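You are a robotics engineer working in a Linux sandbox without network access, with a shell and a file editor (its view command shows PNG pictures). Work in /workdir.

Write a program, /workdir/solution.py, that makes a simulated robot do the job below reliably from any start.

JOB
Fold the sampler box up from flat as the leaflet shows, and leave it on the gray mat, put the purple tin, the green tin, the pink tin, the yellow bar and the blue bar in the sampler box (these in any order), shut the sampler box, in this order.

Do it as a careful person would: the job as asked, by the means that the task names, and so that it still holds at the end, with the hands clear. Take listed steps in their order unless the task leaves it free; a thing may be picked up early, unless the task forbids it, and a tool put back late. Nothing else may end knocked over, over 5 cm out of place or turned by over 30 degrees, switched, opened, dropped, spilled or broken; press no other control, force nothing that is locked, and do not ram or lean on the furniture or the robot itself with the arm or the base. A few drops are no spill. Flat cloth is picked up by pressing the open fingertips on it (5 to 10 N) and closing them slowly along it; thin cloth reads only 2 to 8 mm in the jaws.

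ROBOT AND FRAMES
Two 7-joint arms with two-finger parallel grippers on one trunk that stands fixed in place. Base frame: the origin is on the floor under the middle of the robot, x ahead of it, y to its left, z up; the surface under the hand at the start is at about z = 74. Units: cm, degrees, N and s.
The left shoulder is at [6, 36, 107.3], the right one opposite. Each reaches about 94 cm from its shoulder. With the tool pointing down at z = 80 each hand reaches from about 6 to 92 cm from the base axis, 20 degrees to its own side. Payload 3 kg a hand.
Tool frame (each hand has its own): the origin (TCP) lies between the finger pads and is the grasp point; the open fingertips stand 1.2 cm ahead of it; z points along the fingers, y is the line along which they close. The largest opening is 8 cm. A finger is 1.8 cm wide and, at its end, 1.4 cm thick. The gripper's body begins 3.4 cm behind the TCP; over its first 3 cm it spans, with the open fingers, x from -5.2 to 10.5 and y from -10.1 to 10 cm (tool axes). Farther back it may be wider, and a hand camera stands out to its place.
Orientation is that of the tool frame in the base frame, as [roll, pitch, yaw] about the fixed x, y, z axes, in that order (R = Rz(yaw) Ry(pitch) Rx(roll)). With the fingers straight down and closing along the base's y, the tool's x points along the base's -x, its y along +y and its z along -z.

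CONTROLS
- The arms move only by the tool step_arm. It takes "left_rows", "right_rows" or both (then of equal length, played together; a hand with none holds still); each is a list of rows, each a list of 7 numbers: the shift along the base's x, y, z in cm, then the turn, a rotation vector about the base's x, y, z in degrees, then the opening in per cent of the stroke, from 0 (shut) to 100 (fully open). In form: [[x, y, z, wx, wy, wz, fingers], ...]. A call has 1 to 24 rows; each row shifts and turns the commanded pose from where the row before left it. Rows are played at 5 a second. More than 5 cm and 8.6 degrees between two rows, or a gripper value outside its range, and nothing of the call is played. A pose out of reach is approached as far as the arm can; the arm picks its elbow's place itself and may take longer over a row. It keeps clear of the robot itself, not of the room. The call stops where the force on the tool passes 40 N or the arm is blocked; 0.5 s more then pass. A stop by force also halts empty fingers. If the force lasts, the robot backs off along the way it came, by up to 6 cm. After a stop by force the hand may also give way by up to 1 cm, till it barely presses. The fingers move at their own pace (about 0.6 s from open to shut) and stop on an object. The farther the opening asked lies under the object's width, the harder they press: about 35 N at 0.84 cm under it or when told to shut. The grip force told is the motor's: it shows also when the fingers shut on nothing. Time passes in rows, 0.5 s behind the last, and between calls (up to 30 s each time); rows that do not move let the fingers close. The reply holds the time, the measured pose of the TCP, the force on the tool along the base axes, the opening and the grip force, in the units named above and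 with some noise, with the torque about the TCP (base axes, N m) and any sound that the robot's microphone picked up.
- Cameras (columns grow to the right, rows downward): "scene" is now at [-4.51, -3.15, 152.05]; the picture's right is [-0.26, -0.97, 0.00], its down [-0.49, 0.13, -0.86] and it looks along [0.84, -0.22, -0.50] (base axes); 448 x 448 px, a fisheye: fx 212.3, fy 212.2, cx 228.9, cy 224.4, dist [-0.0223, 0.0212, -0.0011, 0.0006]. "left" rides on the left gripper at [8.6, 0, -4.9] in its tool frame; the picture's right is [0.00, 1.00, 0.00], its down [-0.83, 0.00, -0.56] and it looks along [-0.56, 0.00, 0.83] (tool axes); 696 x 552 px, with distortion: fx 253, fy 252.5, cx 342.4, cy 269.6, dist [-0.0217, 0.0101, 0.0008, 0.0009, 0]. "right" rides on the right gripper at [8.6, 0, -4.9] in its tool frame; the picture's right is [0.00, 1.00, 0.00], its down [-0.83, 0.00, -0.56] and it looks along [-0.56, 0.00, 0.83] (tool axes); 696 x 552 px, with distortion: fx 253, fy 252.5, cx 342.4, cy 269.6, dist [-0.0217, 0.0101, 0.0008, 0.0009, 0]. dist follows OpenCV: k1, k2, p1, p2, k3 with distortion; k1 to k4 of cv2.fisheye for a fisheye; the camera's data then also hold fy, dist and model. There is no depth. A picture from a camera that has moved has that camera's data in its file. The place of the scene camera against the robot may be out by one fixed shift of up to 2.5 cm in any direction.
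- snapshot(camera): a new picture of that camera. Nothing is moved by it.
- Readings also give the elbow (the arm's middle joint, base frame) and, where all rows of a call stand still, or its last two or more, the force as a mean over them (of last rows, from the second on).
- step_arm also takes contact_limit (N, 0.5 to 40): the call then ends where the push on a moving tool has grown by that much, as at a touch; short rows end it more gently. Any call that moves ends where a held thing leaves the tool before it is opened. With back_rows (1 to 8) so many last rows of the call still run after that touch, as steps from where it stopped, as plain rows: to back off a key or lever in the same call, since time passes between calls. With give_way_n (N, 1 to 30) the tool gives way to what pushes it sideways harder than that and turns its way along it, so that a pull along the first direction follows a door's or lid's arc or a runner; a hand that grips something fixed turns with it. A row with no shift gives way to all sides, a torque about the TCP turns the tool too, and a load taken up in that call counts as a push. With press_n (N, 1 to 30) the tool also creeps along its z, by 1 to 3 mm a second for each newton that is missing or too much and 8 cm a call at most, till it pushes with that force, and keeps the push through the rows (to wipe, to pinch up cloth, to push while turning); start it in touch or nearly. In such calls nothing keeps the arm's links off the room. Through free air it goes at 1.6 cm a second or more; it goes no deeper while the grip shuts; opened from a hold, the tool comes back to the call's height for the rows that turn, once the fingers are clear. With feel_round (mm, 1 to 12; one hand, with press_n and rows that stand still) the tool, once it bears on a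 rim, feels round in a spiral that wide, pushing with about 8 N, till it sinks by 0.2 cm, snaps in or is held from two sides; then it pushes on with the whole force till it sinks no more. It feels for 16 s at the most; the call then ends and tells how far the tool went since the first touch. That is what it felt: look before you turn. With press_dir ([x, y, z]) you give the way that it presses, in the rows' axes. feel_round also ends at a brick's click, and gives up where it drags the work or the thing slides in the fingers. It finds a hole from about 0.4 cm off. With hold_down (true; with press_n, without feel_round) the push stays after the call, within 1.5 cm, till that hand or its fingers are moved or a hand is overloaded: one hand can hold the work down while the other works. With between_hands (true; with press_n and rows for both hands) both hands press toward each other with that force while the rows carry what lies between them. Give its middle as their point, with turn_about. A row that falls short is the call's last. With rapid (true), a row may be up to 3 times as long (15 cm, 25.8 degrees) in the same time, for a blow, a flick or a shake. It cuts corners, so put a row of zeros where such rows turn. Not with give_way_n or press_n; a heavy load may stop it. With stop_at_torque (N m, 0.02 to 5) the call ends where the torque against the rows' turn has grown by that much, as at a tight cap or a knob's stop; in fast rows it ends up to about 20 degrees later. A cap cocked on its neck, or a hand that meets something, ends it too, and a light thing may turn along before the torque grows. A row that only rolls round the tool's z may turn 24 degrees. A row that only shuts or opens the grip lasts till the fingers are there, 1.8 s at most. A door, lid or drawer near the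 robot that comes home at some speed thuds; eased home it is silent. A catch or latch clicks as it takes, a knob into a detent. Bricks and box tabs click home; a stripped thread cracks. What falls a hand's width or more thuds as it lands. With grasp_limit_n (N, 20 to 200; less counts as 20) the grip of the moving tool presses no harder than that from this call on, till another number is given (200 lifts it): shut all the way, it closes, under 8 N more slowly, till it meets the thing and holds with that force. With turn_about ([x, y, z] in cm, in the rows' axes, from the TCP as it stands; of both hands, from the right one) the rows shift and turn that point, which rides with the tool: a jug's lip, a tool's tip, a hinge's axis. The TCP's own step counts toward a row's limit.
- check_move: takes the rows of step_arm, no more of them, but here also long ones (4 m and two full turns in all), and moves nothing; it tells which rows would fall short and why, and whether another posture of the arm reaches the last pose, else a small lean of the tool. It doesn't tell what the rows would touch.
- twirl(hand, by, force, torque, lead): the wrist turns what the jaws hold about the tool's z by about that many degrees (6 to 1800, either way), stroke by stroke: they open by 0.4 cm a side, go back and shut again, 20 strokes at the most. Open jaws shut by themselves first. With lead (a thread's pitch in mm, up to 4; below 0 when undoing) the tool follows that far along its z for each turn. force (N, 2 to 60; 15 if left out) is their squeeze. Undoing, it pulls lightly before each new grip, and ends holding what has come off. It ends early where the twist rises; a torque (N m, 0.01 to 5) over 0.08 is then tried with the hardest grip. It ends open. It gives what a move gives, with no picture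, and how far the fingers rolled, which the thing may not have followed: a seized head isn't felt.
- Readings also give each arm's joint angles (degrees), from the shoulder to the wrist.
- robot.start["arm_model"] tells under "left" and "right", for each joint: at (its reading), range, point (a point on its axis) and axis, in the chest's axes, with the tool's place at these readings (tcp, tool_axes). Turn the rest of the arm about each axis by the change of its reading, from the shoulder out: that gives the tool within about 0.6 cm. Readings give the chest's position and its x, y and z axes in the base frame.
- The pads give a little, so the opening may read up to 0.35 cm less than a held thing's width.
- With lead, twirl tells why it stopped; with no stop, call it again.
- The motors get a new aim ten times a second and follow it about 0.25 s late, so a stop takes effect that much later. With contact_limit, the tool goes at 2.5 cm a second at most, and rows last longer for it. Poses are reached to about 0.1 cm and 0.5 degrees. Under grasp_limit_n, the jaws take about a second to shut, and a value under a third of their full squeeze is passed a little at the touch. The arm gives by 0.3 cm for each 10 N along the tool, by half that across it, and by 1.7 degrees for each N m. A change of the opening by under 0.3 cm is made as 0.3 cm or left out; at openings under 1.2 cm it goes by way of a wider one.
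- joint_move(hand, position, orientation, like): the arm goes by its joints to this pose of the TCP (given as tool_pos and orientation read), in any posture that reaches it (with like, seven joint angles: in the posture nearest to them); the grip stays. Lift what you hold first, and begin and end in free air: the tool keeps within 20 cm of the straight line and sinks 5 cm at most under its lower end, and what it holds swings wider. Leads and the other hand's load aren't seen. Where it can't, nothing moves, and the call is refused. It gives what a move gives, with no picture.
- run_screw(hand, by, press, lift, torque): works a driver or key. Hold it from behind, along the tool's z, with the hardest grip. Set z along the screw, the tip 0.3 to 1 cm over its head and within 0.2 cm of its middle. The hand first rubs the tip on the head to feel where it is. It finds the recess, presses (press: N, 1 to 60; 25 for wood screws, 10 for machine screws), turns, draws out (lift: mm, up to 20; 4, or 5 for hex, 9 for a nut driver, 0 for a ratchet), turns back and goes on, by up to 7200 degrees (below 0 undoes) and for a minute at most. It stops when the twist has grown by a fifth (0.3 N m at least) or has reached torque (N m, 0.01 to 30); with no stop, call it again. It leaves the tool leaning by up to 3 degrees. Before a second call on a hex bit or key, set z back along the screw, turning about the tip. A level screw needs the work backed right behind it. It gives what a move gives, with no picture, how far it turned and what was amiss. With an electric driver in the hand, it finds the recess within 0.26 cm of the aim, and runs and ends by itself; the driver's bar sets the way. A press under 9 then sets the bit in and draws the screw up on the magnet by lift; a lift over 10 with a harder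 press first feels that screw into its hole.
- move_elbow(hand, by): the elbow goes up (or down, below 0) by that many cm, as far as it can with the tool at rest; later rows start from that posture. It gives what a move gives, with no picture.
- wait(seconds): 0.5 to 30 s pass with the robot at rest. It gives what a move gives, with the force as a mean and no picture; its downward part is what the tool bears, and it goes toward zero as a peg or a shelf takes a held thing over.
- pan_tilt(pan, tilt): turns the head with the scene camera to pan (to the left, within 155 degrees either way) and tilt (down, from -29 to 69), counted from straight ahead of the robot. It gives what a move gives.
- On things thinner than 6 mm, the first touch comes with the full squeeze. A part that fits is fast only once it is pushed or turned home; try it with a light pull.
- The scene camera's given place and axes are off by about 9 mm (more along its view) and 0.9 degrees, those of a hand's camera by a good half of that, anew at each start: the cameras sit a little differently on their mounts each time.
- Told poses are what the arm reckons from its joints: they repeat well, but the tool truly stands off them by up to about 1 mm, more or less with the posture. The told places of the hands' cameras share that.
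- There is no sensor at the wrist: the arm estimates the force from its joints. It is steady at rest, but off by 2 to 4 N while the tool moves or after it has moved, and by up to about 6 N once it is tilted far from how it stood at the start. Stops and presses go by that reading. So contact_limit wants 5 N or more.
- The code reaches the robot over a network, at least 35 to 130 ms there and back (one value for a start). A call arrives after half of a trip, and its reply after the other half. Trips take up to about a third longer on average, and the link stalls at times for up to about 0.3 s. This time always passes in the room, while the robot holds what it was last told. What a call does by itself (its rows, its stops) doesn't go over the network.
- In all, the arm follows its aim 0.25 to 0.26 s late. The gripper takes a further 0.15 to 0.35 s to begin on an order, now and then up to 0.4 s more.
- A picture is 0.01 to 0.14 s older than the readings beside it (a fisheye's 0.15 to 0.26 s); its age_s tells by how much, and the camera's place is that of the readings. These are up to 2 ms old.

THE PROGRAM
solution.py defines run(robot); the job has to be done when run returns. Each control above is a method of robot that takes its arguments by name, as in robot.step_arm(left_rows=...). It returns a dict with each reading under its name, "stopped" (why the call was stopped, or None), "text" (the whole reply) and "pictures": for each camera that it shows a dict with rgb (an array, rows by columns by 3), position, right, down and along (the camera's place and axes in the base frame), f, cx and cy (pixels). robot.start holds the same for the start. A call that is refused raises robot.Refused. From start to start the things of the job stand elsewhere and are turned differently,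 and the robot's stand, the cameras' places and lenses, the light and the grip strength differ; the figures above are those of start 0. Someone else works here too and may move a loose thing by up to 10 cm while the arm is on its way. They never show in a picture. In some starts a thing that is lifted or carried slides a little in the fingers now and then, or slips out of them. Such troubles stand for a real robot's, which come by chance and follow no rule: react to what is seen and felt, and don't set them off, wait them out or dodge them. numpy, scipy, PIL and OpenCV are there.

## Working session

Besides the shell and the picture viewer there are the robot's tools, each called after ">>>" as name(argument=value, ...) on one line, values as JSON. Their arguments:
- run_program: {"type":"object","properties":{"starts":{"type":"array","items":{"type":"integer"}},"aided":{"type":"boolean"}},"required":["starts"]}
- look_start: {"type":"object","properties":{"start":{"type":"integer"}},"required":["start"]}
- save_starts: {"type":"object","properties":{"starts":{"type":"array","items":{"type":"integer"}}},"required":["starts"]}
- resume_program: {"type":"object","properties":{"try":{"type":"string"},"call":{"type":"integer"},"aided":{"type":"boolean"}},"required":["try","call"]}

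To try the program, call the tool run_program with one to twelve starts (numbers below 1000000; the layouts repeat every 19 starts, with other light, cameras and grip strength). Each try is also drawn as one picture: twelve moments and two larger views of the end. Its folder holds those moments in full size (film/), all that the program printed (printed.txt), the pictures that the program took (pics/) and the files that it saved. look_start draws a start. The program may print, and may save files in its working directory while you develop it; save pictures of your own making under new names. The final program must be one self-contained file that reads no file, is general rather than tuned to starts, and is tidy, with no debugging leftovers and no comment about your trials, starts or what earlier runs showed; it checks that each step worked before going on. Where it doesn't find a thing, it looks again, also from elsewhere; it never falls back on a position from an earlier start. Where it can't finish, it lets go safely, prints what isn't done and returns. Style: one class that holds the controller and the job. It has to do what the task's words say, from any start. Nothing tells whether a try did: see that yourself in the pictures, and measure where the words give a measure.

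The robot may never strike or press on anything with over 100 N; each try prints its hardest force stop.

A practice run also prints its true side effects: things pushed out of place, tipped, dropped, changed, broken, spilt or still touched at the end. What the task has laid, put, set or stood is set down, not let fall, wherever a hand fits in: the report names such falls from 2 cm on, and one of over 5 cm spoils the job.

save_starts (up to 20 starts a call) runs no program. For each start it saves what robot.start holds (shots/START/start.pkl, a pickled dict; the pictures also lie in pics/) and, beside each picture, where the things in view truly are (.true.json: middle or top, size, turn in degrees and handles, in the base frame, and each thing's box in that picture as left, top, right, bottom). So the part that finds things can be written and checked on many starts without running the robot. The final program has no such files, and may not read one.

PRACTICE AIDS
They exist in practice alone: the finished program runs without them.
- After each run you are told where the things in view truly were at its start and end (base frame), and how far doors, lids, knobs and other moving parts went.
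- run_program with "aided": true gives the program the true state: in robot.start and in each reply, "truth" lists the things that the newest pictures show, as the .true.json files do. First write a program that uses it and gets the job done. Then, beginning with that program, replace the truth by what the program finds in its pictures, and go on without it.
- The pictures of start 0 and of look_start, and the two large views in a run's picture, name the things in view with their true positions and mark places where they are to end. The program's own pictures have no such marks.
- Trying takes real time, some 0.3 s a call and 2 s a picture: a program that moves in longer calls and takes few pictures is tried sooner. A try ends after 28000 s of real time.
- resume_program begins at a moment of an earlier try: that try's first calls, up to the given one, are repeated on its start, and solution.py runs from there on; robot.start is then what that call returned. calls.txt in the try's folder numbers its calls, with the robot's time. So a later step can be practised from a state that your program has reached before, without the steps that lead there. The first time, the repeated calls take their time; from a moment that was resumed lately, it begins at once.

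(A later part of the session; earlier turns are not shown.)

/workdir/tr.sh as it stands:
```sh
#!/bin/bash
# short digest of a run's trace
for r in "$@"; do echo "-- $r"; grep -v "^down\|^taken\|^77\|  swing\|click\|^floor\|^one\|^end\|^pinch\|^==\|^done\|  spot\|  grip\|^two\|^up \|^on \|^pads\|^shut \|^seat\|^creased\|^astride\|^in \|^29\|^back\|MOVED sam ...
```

>>> run_program(starts=[55,56,57,59,60,62,63,65], aided=true)

```text
start 55: the program ran to its end; ended at 614 s after 384 calls; force stops 0; side effects: none; picture: runs/059_start55/film.png
truly, at the start (base frame, cm): sampler box middle [59.0, -12.3, 74.2], turned -173.0 degrees; gray mat top [57.1, -11.0, 74.0], turned -90.0 degrees; purple tin middle [54.0, 22.3, 75.9], turned 129.0 degrees; sampler box inside top [59.0, -12.5, 74.3], turned -173.0 degrees; green tin middle [61.0, 27.9, 75.9], turned 129.0 degrees; pink tin middle [68.0, 33.5, 75.9], turned 129.0 degrees; yellow bar middle [61.8, 18.8, 75.9], turned 129.0 degrees; blue bar middle [69.6, 25.1, 75.9], turned 129.0 degrees; box leaflet middle [85.1, -11.0, 87.3], turned -90.0 degrees; sampler box left side middle [70.7, -10.8, 74.2], turned to -0.0 degrees (shut 90.0, open 0.0); sampler box left back ear middle [71.9, -20.9, 74.2], turned to 0.0 degrees (shut 90.0, open 0.0); cream prep board middle [63.3, 25.0, 74.5], turned 129.0 degrees; sampler box back wall middle [60.3, -22.4, 74.2], turned to -0.0 degrees (shut 90.0, open 0.0); sampler box left front ear middle [69.3, -0.7, 74.2], turned to -0.0 degrees (shut 90.0, open 0.0); sampler box left lid wing middle [72.3, -31.1, 74.2], turned to 0.0 degrees (shut 90.0, open 0.0); sampler box front wall middle [57.7, -2.2, 74.2], turned to -0.0 degrees (shut 90.0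, open 0.0)
truly, at the end (base frame, cm): sampler box middle [58.3, -13.2, 74.2], turned -179.0 degrees; sampler box wall top middle [58.2, -5.9, 79.4], turned to 88.9 degrees (shut 90.0, open 0.0); sampler box lid flap middle [58.2, -6.7, 77.3], turned to 88.1 degrees (shut 90.0, open 0.0); sampler box front wall middle [58.2, -5.7, 76.8], turned to 89.5 degrees (shut 90.0, open 0.0); sampler box lid middle [58.3, -13.9, 79.5], turned to 91.7 degrees (shut 90.0, open 0.0); sampler box right side middle [49.1, -13.4, 76.8], turned to 89.2 degrees (shut 90.0, open 0.0); sampler box left side middle [67.5, -13.1, 76.8], turned to 89.2 degrees (shut 90.0, open 0.0); sampler box back wall middle [58.4, -20.9, 76.8], turned to 87.9 degrees (shut 90.0, open 0.0); guest towel middle [74.6, -60.3, 75.9], its own corners [[69.0, -49.4, 74.3], [67.4, -63.2, 75.9], [63.6, -71.2, 74.7], [76.4, -50.6, 79.0]], 33% lying open; cream prep board middle [63.3, 25.0, 74.5], turned 129.0 degrees; box leaflet middle [85.1, -11.0, 87.3], turned -90.0 degrees
truly, parts that move: sampler box left side turns from 90 (shut) to 0 (open) degrees: -0 at the start, -0 to 140.5 on the way, 89.2 at the end; sampler box left back ear turns from 90 (shut) to 0 (open) degrees: 0 at the start, -9.3 to 172 on the way, 91.9 at the end; sampler box back wall turns from 90 (shut) to 0 (open) degrees: -0 at the start, -0.2 to 90.6 on the way, 87.9 at the end; sampler box left front ear turns from 90 (shut) to 0 (open) degrees: -0 at the start, -9.3 to 172 on the way, 89.6 at the end; sampler box left lid wing turns from 90 (shut) to 0 (open) degrees: 0 at the start, 0 to 170.7 on the way, 95.5 at the end; sampler box front wall turns from 90 (shut) to 0 (open) degrees: -0 at the start, -0 to 90.7 on the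 way, 89.5 at the end; sampler box right lid wing turns from 90 (shut) to 0 (open) degrees: 0 at the start, 0 to 167.4 on the way, 93.7 at the end; sampler box lid flap turns from 90 (shut) to 0 (open) degrees: 0 at the start, 0 to 121.3 on the way, 88.1 at the end
The box is folded, packed and shut.

start 56: the program ran to its end; ended at 617 s after 380 calls; force stops 0; side effects: none; picture: runs/059_start56/film.png
truly, at the start (base frame, cm): sampler box middle [60.6, -6.0, 74.2], turned -173.0 degrees; gray mat top [62.1, -11.0, 74.0], turned -90.0 degrees; purple tin middle [57.4, 36.3, 75.9], turned 1.0 degrees; sampler box inside top [60.6, -6.1, 74.3], turned -173.0 degrees; green tin middle [57.6, 27.3, 75.9], turned 1.0 degrees; pink tin middle [57.8, 18.3, 75.9], turned 1.0 degrees; yellow bar middle [49.9, 32.1, 75.9], turned 1.0 degrees; blue bar middle [50.1, 22.1, 75.9], turned 1.0 degrees; cream prep board middle [53.9, 27.2, 74.5], turned 1.0 degrees; sampler box right side middle [48.9, -7.3, 74.2], turned to -0.0 degrees (shut 90.0, open 0.0); sampler box right front ear middle [47.8, 2.8, 74.2], turned to -0.0 degrees (shut 90.0, open 0.0); sampler box right back ear middle [50.1, -17.4, 74.2], turned to 0.0 degrees (shut 90.0, open 0.0); sampler box front wall middle [59.4, 4.1, 74.2], turned to -0.0 degrees (shut 90.0, open 0.0); sampler box back wall middle [61.7, -16.1, 74.2], turned to -0.0 degrees (shut 90.0, open 0.0); sampler box wall top middle [59.1, 7.0, 74.2], turned to -0.0 degrees (shut 90.0, open 0.0); sampler box inner wall middle [58.8, 9.9, 74.2], turned to -0.0 degrees (shut 90.0, open 0.0)
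truly, at the end (base frame, cm): sampler box wall top middle [58.1, -5.7, 79.4], turned to 88.4 degrees (shut 90.0, open 0.0); sampler box lid flap middle [58.1, -6.4, 77.3], turned to 87.8 degrees (shut 90.0, open 0.0); sampler box front wall middle [58.1, -5.4, 76.8], turned to 89.5 degrees (shut 90.0, open 0.0); sampler box lid middle [58.1, -13.6, 79.5], turned to 91.9 degrees (shut 90.0, open 0.0); sampler box right side middle [48.9, -12.9, 76.8], turned to 89.2 degrees (shut 90.0, open 0.0); sampler box left side middle [67.2, -13.0, 76.8], turned to 89.2 degrees (shut 90.0, open 0.0); sampler box back wall middle [58.0, -20.6, 76.8], turned to 87.6 degrees (shut 90.0, open 0.0); guest towel middle [79.6, -60.3, 75.9], its own corners [[74.0, -49.4, 74.3], [72.4, -63.2, 75.9], [68.6, -71.2, 74.7], [81.4, -50.6, 79.0]], 33% lying open; cream prep board middle [53.9, 27.2, 74.5], turned 1.0 degrees; box leaflet middle [90.1, -11.0, 87.3], turned -90.0 degrees
truly, parts that move: sampler box right side turns from 90 (shut) to 0 (open) degrees: -0 at the start, -0 to 141.7 on the way, 89.2 at the end; sampler box right front ear turns from 90 (shut) to 0 (open) degrees: -0 at the start, -11.9 to 172 on the way, 89.6 at the end; sampler box right back ear turns from 90 (shut) to 0 (open) degrees: 0 at the start, -11.8 to 172 on the way, 89.5 at the end; sampler box front wall turns from 90 (shut) to 0 (open) degrees: -0 at the start, -0 to 90.6 on the way, 89.5 at the end; sampler box back wall turns from 90 (shut) to 0 (open) degrees: -0 at the start, -0.2 to 90.6 on the way, 87.6 at the end; sampler box wall top turns from 90 (shut) to 0 (open) degrees: -0 at the start, -0.1 to 98.8 on the way, 88.4 at the end; sampler box inner wall turns from 90 (shut) to 0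 (open) degrees: -0 at the start, -0 to 105.6 on the way, 90.8 at the end; sampler box lid flap turns from 90 (shut) to 0 (open) degrees: 0 at the start, 0 to 122.2 on the way, 87.8 at the end
The box is folded, packed and shut.

start 57: the program ran to its end; ended at 641 s after 397 calls; force stops 0; side effects: none; picture: runs/059_start57/film.png
truly, at the start (base frame, cm): sampler box middle [57.6, -7.1, 74.2], turned -158.0 degrees; gray mat top [62.1, -11.0, 74.0], turned -90.0 degrees; purple tin middle [60.6, 37.3, 75.9], turned 34.0 degrees; sampler box inside top [57.7, -7.2, 74.3], turned -158.0 degrees; green tin middle [65.7, 29.9, 75.9], turned 34.0 degrees; pink tin middle [70.7, 22.4, 75.9], turned 34.0 degrees; yellow bar middle [56.6, 29.8, 75.9], turned 34.0 degrees; blue bar middle [62.2, 21.5, 75.9], turned 34.0 degrees; cream prep board middle [62.6, 27.8, 74.5], turned 34.0 degrees; sampler box back wall middle [61.4, -16.6, 74.2], turned to -0.0 degrees (shut 90.0, open 0.0); sampler box right back ear middle [50.5, -20.8, 74.2], turned to 0.0 degrees (shut 90.0, open 0.0); sampler box right side middle [46.7, -11.4, 74.2], turned to 0.0 degrees (shut 90.0, open 0.0); sampler box lid middle [65.0, -25.6, 74.2], turned to 0.0 degrees (shut 90.0, open 0.0); sampler box right lid wing middle [55.1, -29.9, 74.2], turned to 0.0 degrees (shut 90.0, open 0.0); sampler box front wall middle [53.9, 2.4, 74.2], turned to -0.0 degrees (shut 90.0, open 0.0); sampler box left back ear middle [72.3, -12.2, 74.2], turned to 0.0 degrees (shut 90.0, open 0.0)
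truly, at the end (base frame, cm): sampler box wall top middle [58.4, -5.3, 79.4], turned to 88.9 degrees (shut 90.0, open 0.0); sampler box lid flap middle [58.4, -6.1, 77.3], turned to 87.8 degrees (shut 90.0, open 0.0); sampler box front wall middle [58.4, -5.1, 76.8], turned to 89.5 degrees (shut 90.0, open 0.0); sampler box inner wall middle [58.4, -5.7, 76.8], turned to 90.4 degrees (shut 90.0, open 0.0); sampler box lid middle [58.4, -13.3, 79.4], turned to 92.0 degrees (shut 90.0, open 0.0); sampler box right side middle [49.2, -12.6, 76.8], turned to 89.2 degrees (shut 90.0, open 0.0); sampler box left side middle [67.5, -12.7, 76.8], turned to 89.2 degrees (shut 90.0, open 0.0); sampler box back wall middle [58.3, -20.3, 76.8], turned to 87.7 degrees (shut 90.0, open 0.0); guest towel middle [79.6, -60.2, 75.9], its own corners [[74.0, -49.3, 74.3], [72.4, -63.2, 75.9], [68.6, -71.2, 74.7], [81.5, -50.6, 79.0]], 33% lying open; cream prep board middle [62.6, 27.8, 74.5], turned 34.0 degrees; box leaflet middle [90.1, -11.0, 87.3], turned -90.0 degrees
truly, parts that move: sampler box back wall turns from 90 (shut) to 0 (open) degrees: -0 at the start, -0.3 to 90.6 on the way, 87.7 at the end; sampler box right back ear turns from 90 (shut) to 0 (open) degrees: 0 at the start, -13.3 to 172 on the way, 90.3 at the end; sampler box right side turns from 90 (shut) to 0 (open) degrees: 0 at the start, -0.1 to 142.4 on the way, 89.2 at the end; sampler box lid turns from 90 (shut) to 0 (open) degrees: 0 at the start, -0.1 to 92 on the way, 92 at the end; sampler box right lid wing turns from 90 (shut) to 0 (open) degrees: 0 at the start, 0 to 166.6 on the way, 93.5 at the end; sampler box front wall turns from 90 (shut) to 0 (open) degrees: -0 at the start, -0 to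 90.6 on the way, 89.5 at the end; sampler box left back ear turns from 90 (shut) to 0 (open) degrees: 0 at the start, -10.5 to 172 on the way, 90.1 at the end; sampler box lid flap turns from 90 (shut) to 0 (open) degrees: 0 at the start, 0 to 124.1 on the way, 87.8 at the end
pack the blue bar: stopped in row 10 (left hand): the held thing left the tool; the commanded pose is now the measured one
again: pack the blue bar t=538 #331
The box is folded, packed and shut.

start 59: the program ran to its end; ended at 643 s after 390 calls; force stops 0; side effects: none; picture: runs/059_start59/film.png
truly, at the start (base frame, cm): sampler box middle [63.7, -1.5, 74.2], turned 172.0 degrees; gray mat top [62.1, -1.0, 74.0], turned -90.0 degrees; purple tin middle [74.1, 40.3, 75.9], turned -54.0 degrees; sampler box inside top [63.7, -1.7, 74.3], turned 172.0 degrees; green tin middle [66.8, 35.0, 75.9], turned -54.0 degrees; pink tin middle [59.6, 29.6, 75.9], turned -54.0 degrees; yellow bar middle [66.4, 44.0, 75.9], turned -54.0 degrees; blue bar middle [58.3, 38.1, 75.9], turned -54.0 degrees; sampler box right back ear middle [50.8, -10.0, 74.2], turned to 0.0 degrees (shut 90.0, open 0.0); sampler box back wall middle [62.4, -11.6, 74.2], turned to -0.0 degrees (shut 90.0, open 0.0); sampler box right side middle [52.1, 0.0, 74.2], turned to -0.0 degrees (shut 90.0, open 0.0); sampler box right lid wing middle [50.4, -20.2, 74.2], turned to 0.0 degrees (shut 90.0, open 0.0); sampler box lid middle [61.1, -21.3, 74.2], turned to 0.0 degrees (shut 90.0, open 0.0); sampler box left back ear middle [74.0, -13.1, 74.2], turned to 0.0 degrees (shut 90.0, open 0.0); sampler box right front ear middle [53.4, 10.1, 74.2], turned to -0.0 degrees (shut 90.0, open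 0.0); sampler box front wall middle [65.1, 8.6, 74.2], turned to -0.0 degrees (shut 90.0, open 0.0)
truly, at the end (base frame, cm): sampler box wall top middle [58.2, 4.5, 79.4], turned to 88.3 degrees (shut 90.0, open 0.0); sampler box lid flap middle [58.2, 3.7, 77.4], turned to 88.0 degrees (shut 90.0, open 0.0); sampler box front wall middle [58.2, 4.8, 76.8], turned to 89.5 degrees (shut 90.0, open 0.0); sampler box lid middle [58.4, -3.5, 79.5], turned to 91.7 degrees (shut 90.0, open 0.0); sampler box right side middle [49.2, -3.1, 76.8], turned to 89.2 degrees (shut 90.0, open 0.0); sampler box left side middle [67.6, -2.6, 76.8], turned to 89.2 degrees (shut 90.0, open 0.0); sampler box back wall middle [58.6, -10.5, 76.8], turned to 87.6 degrees (shut 90.0, open 0.0); guest towel middle [79.6, -50.2, 75.9], its own corners [[74.0, -39.3, 74.3], [72.4, -53.2, 75.9], [68.6, -61.2, 74.7], [81.5, -40.6, 79.0]], 33% lying open; cream prep board middle [64.6, 37.9, 74.5], turned -54.0 degrees; box leaflet middle [90.1, -1.0, 87.3], turned -90.0 degrees
truly, parts that move: sampler box right back ear turns from 90 (shut) to 0 (open) degrees: 0 at the start, -12.3 to 172 on the way, 89.5 at the end; sampler box back wall turns from 90 (shut) to 0 (open) degrees: -0 at the start, -0.1 to 90.6 on the way, 87.6 at the end; sampler box right side turns from 90 (shut) to 0 (open) degrees: -0 at the start, -0 to 141.9 on the way, 89.2 at the end; sampler box right lid wing turns from 90 (shut) to 0 (open) degrees: 0 at the start, 0 to 167.8 on the way, 94 at the end; sampler box lid turns from 90 (shut) to 0 (open) degrees: 0 at the start, -0.7 to 91.7 on the way, 91.7 at the end; sampler box left back ear turns from 90 (shut) to 0 (open) degrees: 0 at the start, -7.2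 to 172 on the way, 89.5 at the end; sampler box right front ear turns from 90 (shut) to 0 (open) degrees: -0 at the start, -12.3 to 172 on the way, 89.6 at the end; sampler box front wall turns from 90 (shut) to 0 (open) degrees: -0 at the start, -0 to 90.6 on the way, 89.5 at the end
The box is folded, packed and shut.

start 60: the program ran to its end; ended at 619 s after 385 calls; force stops 0; side effects: none; picture: runs/059_start60/film.png
truly, at the start (base frame, cm): sampler box middle [52.3, -12.8, 74.2], turned -179.0 degrees; gray mat top [52.1, -6.0, 74.0], turned -90.0 degrees; purple tin middle [62.1, 22.3, 75.9], turned -172.0 degrees; sampler box inside top [52.3, -12.9, 74.3], turned -179.0 degrees; green tin middle [60.9, 31.2, 75.9], turned -172.0 degrees; pink tin middle [59.6, 40.1, 75.9], turned -172.0 degrees; yellow bar middle [69.1, 27.3, 75.9], turned -172.0 degrees; blue bar middle [67.7, 37.2, 75.9], turned -172.0 degrees; sampler box front wall middle [52.1, -2.6, 74.2], turned to -0.0 degrees (shut 90.0, open 0.0); sampler box wall top middle [52.1, 0.3, 74.2], turned to -0.0 degrees (shut 90.0, open 0.0); sampler box right front ear middle [40.4, -2.8, 74.2], turned to -0.0 degrees (shut 90.0, open 0.0); sampler box inner wall middle [52.0, 3.2, 74.2], turned to -0.0 degrees (shut 90.0, open 0.0); sampler box right side middle [40.5, -13.0, 74.2], turned to -0.0 degrees (shut 90.0, open 0.0); sampler box left front ear middle [63.8, -2.4, 74.2], turned to -0.0 degrees (shut 90.0, open 0.0); sampler box left side middle [64.0, -12.6, 74.2], turned to -0.0 degrees (shut 90.0, open 0.0); sampler box back wall middle [52.5, -23.0, 74.2], turned to -0.0 degrees (shut 90.0, open 0.0)
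truly, at the end (base frame, cm): sampler box wall top middle [54.3, -0.6, 79.4], turned to 88.3 degrees (shut 90.0, open 0.0); sampler box lid flap middle [54.3, -1.3, 77.4], turned to 88.3 degrees (shut 90.0, open 0.0); sampler box front wall middle [54.2, -0.3, 76.8], turned to 89.5 degrees (shut 90.0, open 0.0); sampler box lid middle [54.5, -8.5, 79.5], turned to 91.5 degrees (shut 90.0, open 0.0); sampler box left side middle [63.6, -7.6, 76.8], turned to 89.2 degrees (shut 90.0, open 0.0); sampler box right side middle [45.3, -8.1, 76.8], turned to 89.2 degrees (shut 90.0, open 0.0); guest towel middle [69.6, -55.2, 75.9], its own corners [[64.0, -44.3, 74.3], [62.4, -58.2, 75.9], [58.6, -66.2, 74.7], [71.5, -45.6, 79.0]], 33% lying open; sampler box back wall middle [54.6, -15.5, 76.8], turned to 87.8 degrees (shut 90.0, open 0.0); box leaflet middle [80.1, -6.0, 87.3], turned -90.0 degrees; cream prep board middle [64.5, 31.7, 74.5], turned -172.0 degrees
truly, parts that move: sampler box front wall turns from 90 (shut) to 0 (open) degrees: -0 at the start, -0 to 90.6 on the way, 89.5 at the end; sampler box wall top turns from 90 (shut) to 0 (open) degrees: -0 at the start, -0.1 to 98.5 on the way, 88.3 at the end; sampler box right front ear turns from 90 (shut) to 0 (open) degrees: -0 at the start, -12 to 172 on the way, 89.6 at the end; sampler box inner wall turns from 90 (shut) to 0 (open) degrees: -0 at the start, -0 to 107.9 on the way, 90.9 at the end; sampler box right side turns from 90 (shut) to 0 (open) degrees: -0 at the start, -0 to 141.7 on the way, 89.2 at the end; sampler box left front ear turns from 90 (shut) to 0 (open) degrees: -0 at the start, -11.4 to 172 on the way, 89.6 at the end; sampler box left side turns from 90 (shut) to 0 (open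) degrees: -0 at the start, -0 to 141.4 on the way, 89.2 at the end; sampler box back wall turns from 90 (shut) to 0 (open) degrees: -0 at the start, -0.4 to 90.6 on the way, 87.8 at the end
The box is folded, packed and shut.

start 62: the program ran to its end; ended at 635 s after 383 calls; force stops 0; side effects: none; picture: runs/059_start62/film.png
truly, at the start (base frame, cm): sampler box middle [56.4, -6.2, 74.2], turned -155.0 degrees; gray mat top [62.1, -11.0, 74.0], turned -90.0 degrees; purple tin middle [63.0, 32.2, 75.9], turned 75.0 degrees; sampler box inside top [56.4, -6.4, 74.3], turned -155.0 degrees; green tin middle [71.7, 29.9, 75.9], turned 75.0 degrees; pink tin middle [80.4, 27.5, 75.9], turned 75.0 degrees; yellow bar middle [64.9, 23.8, 75.9], turned 75.0 degrees; blue bar middle [74.6, 21.2, 75.9], turned 75.0 degrees; sampler box back wall middle [60.7, -15.5, 74.2], turned to -0.0 degrees (shut 90.0, open 0.0); sampler box lid middle [64.8, -24.3, 74.2], turned to 0.0 degrees (shut 90.0, open 0.0); sampler box right back ear middle [50.1, -20.4, 74.2], turned to 0.0 degrees (shut 90.0, open 0.0); sampler box right lid wing middle [55.3, -29.2, 74.2], turned to 0.0 degrees (shut 90.0, open 0.0); sampler box left lid wing middle [74.7, -20.0, 74.2], turned to 0.0 degrees (shut 90.0, open 0.0); sampler box left back ear middle [71.3, -10.4, 74.2], turned to 0.0 degrees (shut 90.0, open 0.0); sampler box lid flap middle [68.8, -32.7, 74.2], turned to 0.0 degrees (shut 90.0, open 0.0); sampler box right side middle [45.7, -11.2, 74.2], turned to 0.0 degrees (shut 90.0, open 0.0)
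truly, at the end (base frame, cm): sampler box wall top middle [57.7, -5.6, 79.4], turned to 88.5 degrees (shut 90.0, open 0.0); sampler box lid flap middle [57.7, -6.3, 77.4], turned to 88.2 degrees (shut 90.0, open 0.0); sampler box front wall middle [57.7, -5.3, 76.8], turned to 89.5 degrees (shut 90.0, open 0.0); sampler box lid middle [57.8, -13.5, 79.5], turned to 91.5 degrees (shut 90.0, open 0.0); sampler box right side middle [48.6, -12.9, 76.8], turned to 89.2 degrees (shut 90.0, open 0.0); sampler box left side middle [66.9, -12.8, 76.8], turned to 89.2 degrees (shut 90.0, open 0.0); sampler box back wall middle [57.8, -20.5, 76.8], turned to 87.8 degrees (shut 90.0, open 0.0); guest towel middle [79.6, -60.2, 75.9], its own corners [[74.0, -49.3, 74.3], [72.4, -63.2, 75.9], [68.6, -71.2, 74.7], [81.5, -50.6, 79.0]], 33% lying open; cream prep board middle [70.8, 26.3, 74.5], turned 75.0 degrees; box leaflet middle [90.1, -11.0, 87.3], turned -90.0 degrees
truly, parts that move: sampler box back wall turns from 90 (shut) to 0 (open) degrees: -0 at the start, -0.2 to 90.6 on the way, 87.8 at the end; sampler box lid turns from 90 (shut) to 0 (open) degrees: 0 at the start, -0.2 to 91.5 on the way, 91.5 at the end; sampler box right back ear turns from 90 (shut) to 0 (open) degrees: 0 at the start, -10.4 to 172 on the way, 89.7 at the end; sampler box right lid wing turns from 90 (shut) to 0 (open) degrees: 0 at the start, 0 to 166.6 on the way, 93.7 at the end; sampler box left lid wing turns from 90 (shut) to 0 (open) degrees: 0 at the start, 0 to 169.1 on the way, 95 at the end; sampler box left back ear turns from 90 (shut) to 0 (open) degrees: 0 at the start, -7.6 to 172 on the way, 89.6 at the end; sampler box lid flap turns from 90 (shut) to 0 (open) degrees: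 0 at the start, 0 to 123.7 on the way, 88.2 at the end; sampler box right side turns from 90 (shut) to 0 (open) degrees: 0 at the start, 0 to 141 on the way, 89.2 at the end
The box is folded, packed and shut.

start 63: the program ran to its end; ended at 644 s after 403 calls; force stops 0; side effects: none; picture: runs/059_start63/film.png
truly, at the start (base frame, cm): sampler box middle [60.6, -7.8, 74.2], turned 153.0 degrees; gray mat top [62.1, -6.0, 74.0], turned -90.0 degrees; purple tin middle [67.1, 24.3, 75.9], turned 172.0 degrees; sampler box inside top [60.5, -8.0, 74.3], turned 153.0 degrees; green tin middle [68.3, 33.2, 75.9], turned 172.0 degrees; pink tin middle [69.6, 42.1, 75.9], turned 172.0 degrees; yellow bar middle [75.2, 27.2, 75.9], turned 172.0 degrees; blue bar middle [76.5, 37.1, 75.9], turned 172.0 degrees; sampler box left back ear middle [66.5, -22.2, 74.2], turned to 0.0 degrees (shut 90.0, open 0.0); sampler box back wall middle [56.0, -17.0, 74.2], turned to -0.0 degrees (shut 90.0, open 0.0); sampler box left side middle [71.1, -13.1, 74.2], turned to -0.0 degrees (shut 90.0, open 0.0); sampler box left lid wing middle [61.1, -30.8, 74.2], turned to 0.0 degrees (shut 90.0, open 0.0); sampler box lid middle [51.7, -25.7, 74.2], turned to 0.0 degrees (shut 90.0, open 0.0); sampler box left front ear middle [75.6, -4.0, 74.2], turned to -0.0 degrees (shut 90.0, open 0.0); box leaflet middle [90.1, -6.0, 87.3], turned -90.0 degrees; sampler box right back ear middle [45.5, -11.7, 74.2], turned to 0.0 degrees (shut 90.0, open 0.0)
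truly, at the end (base frame, cm): sampler box wall top middle [58.0, -1.5, 79.4], turned to 88.3 degrees (shut 90.0, open 0.0); sampler box front wall middle [58.0, -1.2, 76.8], turned to 89.5 degrees (shut 90.0, open 0.0); sampler box lid flap middle [58.0, -2.2, 77.3], turned to 87.9 degrees (shut 90.0, open 0.0); sampler box lid middle [58.2, -9.4, 79.4], turned to 91.9 degrees (shut 90.0, open 0.0); sampler box right side middle [49.0, -9.0, 76.8], turned to 89.2 degrees (shut 90.0, open 0.0); sampler box left side middle [67.3, -8.5, 76.8], turned to 89.2 degrees (shut 90.0, open 0.0); sampler box back wall middle [58.3, -16.4, 76.8], turned to 87.7 degrees (shut 90.0, open 0.0); guest towel middle [79.6, -55.2, 75.9], its own corners [[74.0, -44.3, 74.3], [72.4, -58.2, 75.9], [68.6, -66.2, 74.7], [81.5, -45.6, 79.0]], 33% lying open; cream prep board middle [72.0, 32.7, 74.5], turned 172.0 degrees; box leaflet middle [90.1, -6.0, 87.3], turned -90.0 degrees
truly, parts that move: sampler box left back ear turns from 90 (shut) to 0 (open) degrees: 0 at the start, -8.2 to 172 on the way, 90.5 at the end; sampler box back wall turns from 90 (shut) to 0 (open) degrees: -0 at the start, -0.3 to 90.6 on the way, 87.7 at the end; sampler box left side turns from 90 (shut) to 0 (open) degrees: -0 at the start, -0 to 139.9 on the way, 89.2 at the end; sampler box left lid wing turns from 90 (shut) to 0 (open) degrees: 0 at the start, 0 to 168.6 on the way, 94.5 at the end; sampler box lid turns from 90 (shut) to 0 (open) degrees: 0 at the start, -0.3 to 91.9 on the way, 91.9 at the end; sampler box left front ear turns from 90 (shut) to 0 (open) degrees: -0 at the start, -8.2 to 172 on the way, 89.6 at the end; sampler box right back ear turns from 90 (shut) to 0 (open)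 degrees: 0 at the start, -9.4 to 172 on the way, 90.4 at the end; sampler box lid flap turns from 90 (shut) to 0 (open) degrees: 0 at the start, 0 to 123.9 on the way, 87.9 at the end
The box is folded, packed and shut.

start 65: the program ran to its end; ended at 764 s after 538 calls; force stops 0; side effects: sample tin0 was dropped, not set down; purple tin was let fall 6 cm into its place; picture: runs/059_start65/film.png
truly, at the start (base frame, cm): sampler box middle [58.5, -7.8, 74.2], turned 173.0 degrees; gray mat top [57.1, -6.0, 74.0], turned -90.0 degrees; purple tin middle [58.8, 23.8, 75.9], turned -125.0 degrees; sampler box inside top [58.5, -7.9, 74.3], turned 173.0 degrees; green tin middle [51.4, 28.9, 75.9], turned -125.0 degrees; pink tin middle [44.1, 34.1, 75.9], turned -125.0 degrees; yellow bar middle [59.9, 32.3, 75.9], turned -125.0 degrees; blue bar middle [51.7, 38.0, 75.9], turned -125.0 degrees; cream prep board middle [53.6, 32.0, 74.5], turned -125.0 degrees; sampler box right side middle [46.8, -6.5, 74.2], turned to -0.0 degrees (shut 90.0, open 0.0); sampler box right front ear middle [48.0, 3.7, 74.2], turned to -0.0 degrees (shut 90.0, open 0.0); sampler box right back ear middle [45.7, -16.5, 74.2], turned to 0.0 degrees (shut 90.0, open 0.0); sampler box front wall middle [59.6, 2.3, 74.2], turned to -0.0 degrees (shut 90.0, open 0.0); sampler box wall top middle [60.0, 5.2, 74.2], turned to -0.0 degrees (shut 90.0, open 0.0); sampler box back wall middle [57.3, -17.9, 74.2], turned to -0.0 degrees (shut 90.0, open 0.0); sampler box inner wall middle [60.3, 8.1, 74.2], turned to -0.0 degrees (shut 90.0, open 0.0)
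truly, at the end (base frame, cm): sampler box middle [58.4, -9.1, 74.2], turned -178.0 degrees; gray mat top [57.1, -6.0, 74.0], turned -90.0 degrees; purple tin middle [58.8, 23.4, 77.2], turned -166.0 degrees; sampler box inside top [58.4, -9.2, 74.3], turned -178.0 degrees; green tin middle [55.3, -13.6, 75.2], turned 145.0 degrees; pink tin middle [61.8, -13.1, 75.2], turned 146.0 degrees; yellow bar middle [52.8, -7.6, 75.2], turned -88.0 degrees; blue bar middle [63.4, -7.3, 75.2], turned -88.0 degrees; sampler box lid flap middle [59.3, -33.2, 86.5], turned to 61.2 degrees (shut 90.0, open 0.0); cream prep board middle [53.6, 32.0, 74.5], turned -125.0 degrees; sampler box lid middle [59.0, -27.2, 80.6], turned to -0.1 degrees (shut 90.0, open 0.0); sampler box left lid wing middle [67.6, -26.1, 82.5], turned to 95.3 degrees (shut 90.0, open 0.0); sampler box right lid wing middle [50.4, -26.7, 82.5], turned to 94.2 degrees (shut 90.0, open 0.0); sampler box wall top middle [58.1, -1.8, 79.4], turned to 88.3 degrees (shut 90.0, open 0.0); sampler box front wall middle [58.1, -1.5, 76.8], turned to 89.5 degrees (shut 90.0, open 0.0); guest towel middle [74.6, -55.3, 75.9], its own corners [[69.0, -44.4, 74.3], [67.4, -58.2, 75.9], [63.6, -66.2, 74.7], [76.4, -45.6, 79.0]], 33% lying open
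truly, parts that move: sampler box right side turns from 90 (shut) to 0 (open) degrees: -0 at the start, -0 to 141.7 on the way, 89.2 at the end; sampler box right front ear turns from 90 (shut) to 0 (open) degrees: -0 at the start, -11.8 to 172 on the way, 89.6 at the end; sampler box right back ear turns from 90 (shut) to 0 (open) degrees: 0 at the start, -11.8 to 172 on the way, 96.3 at the end; sampler box front wall turns from 90 (shut) to 0 (open) degrees: -0 at the start, -0 to 90.6 on the way, 89.5 at the end; sampler box wall top turns from 90 (shut) to 0 (open) degrees: -0 at the start, -0.1 to 98.8 on the way, 88.3 at the end; sampler box back wall turns from 90 (shut) to 0 (open) degrees: -0 at the start, -0.2 to 31.4 on the way, 31.4 at the end; sampler box inner wall turns from 90 (shut) to 0 (open) degrees: -0 at the start, -0 to 107.2 on the way, 90.9 at the end; sampler box lid flap turns from 90 (shut) to 0 (open) degrees: 0 at the start, 0 to 122.6 on the way, 61.2 at the end
pack the purple tin: stopped in row 1 (left hand): the held thing left the tool; the commanded pose is now the measured one
again: pack the purple tin t=572 #362
pack the purple tin: the purple tin was not where it had been seen
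again: pack the purple tin t=600 #386
pack the purple tin: the purple tin was not where it had been seen
again: pack the purple tin t=627 #410
pack the purple tin: the purple tin was not where it had been seen
again: pack the purple tin t=651 #434
pack the purple tin: the purple tin was not where it had been seen
again: pack the purple tin t=679 #460
pack the purple tin: the purple tin was not where it had been seen
again: pack the purple tin t=709 #487
pack the purple tin: the purple tin was not where it had been seen
again: pack the purple tin t=737 #513
pack the purple tin: the purple tin was not where it had been seen
Not done: "pack the purple tin" and the steps after it (it did not work in 8 tries).
```

```bash
cd /workdir; ./tr.sh 059_start{55,56,57,59,60,62,63} | grep -v "elbows\|^ \[\|left the tool\|at stop.*g[01]\.\|^>> The box" | cut -c1-150; sed -n '/== pack the purple/,/again: pack the purple tin t=600/p' runs/059_start65/trace.txt | cut -c1-170; sed -n '/== pack the blue/,/== pack the purple/p' runs/059_start57/trace.txt | cut -c1-170
```

```text
-- 059_start55
  look L116 95:0.99 at 58.2 -13.7 180.9 err -0.14 -0.06 -1.2 
 nS=82 fS=82 fFE=91 fBE=94 nFE=97 nBE=105 FW=88 WT=77 IW=98 nW=95 fW=98 FL=62 BW=34 LID=-2 BW=89 LID=89 FL=88
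-- 059_start56
 nS=81 fS=82 fFE=94 fBE=101 nFE=93 nBE=103 FW=88 WT=84 IW=93 nW=95 fW=96 FL=61 BW=32 LID=-1 BW=89 LID=86 FL=89
-- 059_start57
>> again: pack the blue bar t=538 #331
  look L112 79:0.61 at 58.6 -13.5 179.5 err 0.06 0.15 -0.8 
 nS=83 fS=82 fFE=99 fBE=101 nFE=96 nBE=103 FW=89 WT=78 IW=98 nW=94 fW=98 FL=63 BW=32 LID=-1 BW=89 LID=89 FL=88
-- 059_start59
  MOVED green tin [1.  2.9 0. ] tilt 0 t=453
  MOVED green tin [0.5 1.5 0. ] tilt 0 t=454
 nS=81 fS=81 fFE=91 fBE=102 nFE=97 nBE=100 FW=88 WT=79 IW=95 nW=95 fW=96 FL=61 BW=34 LID=-1 BW=89 LID=89 FL=88
-- 059_start60
  look L110 43:0.90 at 54.2 -8.1 181.7 err -0.44 0.06 -0.1 
 nS=82 fS=82 fFE=97 fBE=102 nFE=98 nBE=104 FW=89 WT=74 IW=101 nW=96 fW=98 FL=62 BW=30 LID=1 BW=90 LID=88 FL=88
-- 059_start62
 nS=74 fS=81 fFE=92 fBE=101 nFE=96 nBE=101 FW=87 WT=82 IW=94 nW=95 fW=96 FL=61 BW=31 LID=1 BW=89 LID=89 FL=88
-- 059_start63
 nS=81 fS=81 fFE=89 fBE=100 nFE=98 nBE=103 FW=88 WT=84 IW=93 nW=96 fW=95 FL=60 BW=36 LID=0 BW=89 LID=86 FL=89
== pack the purple tin t=554 #349
  spot L111 purple tin x1 misfit 0.07 at [ -1.8 -32.7   0.6] err [ 0.11 -0.05 -0.37] tilt 0
  grip [0.  4.2 6.6]
  spot L113 purple tin x2 misfit 0.04 at [ -1.7 -32.6   1. ] err [-0.01 -0.12  0.06] tilt 0
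  grip [0.  4.2 6.6]
  STOP t=569 #360 stopped in row 1 (left hand): the held thing left the tool; the commanded pose is now the measured one
  at stop t=569 #360 q6=22| L -1.6 -31.6 7.5 F 0 0 -0 g2.6 | R -0.0 32.9 18.1 F 1 0 -1 g2.0 | box -0.1 0.1 y-0 
>> pack the purple tin: stopped in row 1 (left hand): the held thing left the tool; the commanded pose is now the measured one
>> again: pack the purple tin t=572 #362
  spot L114 purple tin x1 misfit 0.45 at [ -1.7 -32.    0.6] err [ 0.02 -0.34 -1.68] tilt 90
  spot L115 purple tin x1 misfit 0.44 at [ -2.4 -31.8   0.6] err [ 0.7  -0.44 -1.67] tilt 90
  spot L116 purple tin x1 None None
  spot L117 purple tin x1 misfit 0.41 at [ -2.2 -32.8   0.5] err [ 0.54  0.49 -1.73] tilt 90
  spot L118 purple tin x1 misfit 0.40 at [ -2.4 -30.6   0.6] err [ 0.77 -1.7  -1.67] tilt 90
  grip [0.  4.2 6.6]
  spot L120 purple tin x2 misfit 0.56 at [ -2.  -32.2   1.7] err [ 0.33 -0.13 -0.59] tilt 90
  grip [0.  4.2 6.6]
  spot L122 purple tin x2 misfit 0.59 at [ -2.  -32.1   1.8] err [ 0.31 -0.24 -0.49] tilt 90
  grip [0.  4.2 6.6]
  spot L124 purple tin x2 misfit 0.59 at [ -2.  -32.1   1.7] err [ 0.35 -0.2  -0.59] tilt 90
>> pack the purple tin: the purple tin was not where it had been seen
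>> again: pack the purple tin t=600 #386
== pack the blue bar t=518 #318
  spot L98 blue bar x1 misfit 0.04 at [ -4.  -34.9   0.6] err [ 0.08  0.1  -0.37] tilt 0
  grip [-57.3   3.6   6. ]
  spot L100 blue bar x2 misfit 0.02 at [ -3.8 -34.9   1.2] err [-0.11  0.06  0.22] tilt 0
  grip [-56.2   3.6   6. ]
  STOP t=535 #329 stopped in row 10 (left hand): the held thing left the tool; the commanded pose is now the measured one
  at stop t=535 #329 q6=27| L -2.2 -7.9 7.5 F -1 -2 -1 g0.4 | R 0.1 33.1 18.0 F -0 1 1 g2.0 | box -0.1 0.3 y-0 
>> pack the blue bar: stopped in row 10 (left hand): the held thing left the tool; the commanded pose is now the measured one
>> again: pack the blue bar t=538 #331
  spot L101 blue bar x1 misfit 0.41 at [ -2.5 -13.3   0.6] err [-0.1  -1.38  0.62] tilt 0
  spot L102 blue bar x1 misfit 0.08 at [ -2.2 -15.2   0.6] err [-0.46  0.57  0.64] tilt 0
  grip [-3.2  3.6  6. ]
  spot L104 blue bar x2 misfit 0.02 at [ -2.6 -14.7   0.1] err [-0.06  0.05  0.1 ] tilt 0
  grip [-3.4  3.6  6. ]
  look L105 48:0.96 at 58.3 -13.4 180.1 err -0.15 0.19 -0.3 
  spot L106 blue bar x1 misfit 0.03 at [-2.1 -1.7  6.9] err [0.01 0.08 0.06] tilt 0
  look L107 83:0.94 at 58.4 -13.4 180.2 err -0.06 0.23 0.2 
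  spot L108 blue bar x1 misfit 0.02 at [-5.1 -1.7  0.2] err [ 0.06  0.06 -0.01] tilt 0
done t=570 #352 q6=36| L 0.1 6.1 12.0 F 0 -1 -1 g4.3 | R 0.1 33.1 18.2 F 0 -0 1 g3.2 | box -0.1 0.2 y-0 
== pack the purple tin t=570 #352
```

```bash
cd /workdir && wc -l src/*.py packer.py aided.py && cat build.py ed.py sol_full.py
```

```text
    57 src/a_head.py
   144 src/b_motion.py
   300 src/c_vision.py
   289 src/d_steps.py
   119 src/e_items.py
   106 src/f_job.py
    86 src/model.py
  1101 packer.py
   108 aided.py
  2310 total
"""Joins the parts in src/ into one module."""
import sys
parts=['a_head','model','b_motion','c_vision','d_steps','e_items','f_job']
import os
text=''.join(open(f'/workdir/src/{p}.py').read() for p in parts if os.path.exists(f'/workdir/src/{p}.py'))
open(sys.argv[1] if len(sys.argv)>1 else '/workdir/packer.py','w').write(text.rstrip()+'\n')
def sub(p,a,b):
    p='/workdir/src/'+p+'.py'; t=open(p).read(); assert t.count(a)==1,(p,t.count(a),a); open(p,'w').write(t.replace(a,b))
def between(p,a,b,new):
    p='/workdir/src/'+p+'.py'; t=open(p).read(); i=t.index(a); j=t.index(b,i) if b else len(t); open(p,'w').write(t[:i]+new+t[j:])
A,M,B,V,D,I,J='a_head','model','b_motion','c_vision','d_steps','e_items','f_job'
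import sys
sys.path.insert(0,'/workdir')
from aided import *
def run(robot):
    s=Dev(robot); s.tries=3
    try: s.do_job()
    except SystemExit: print('aborted')
```

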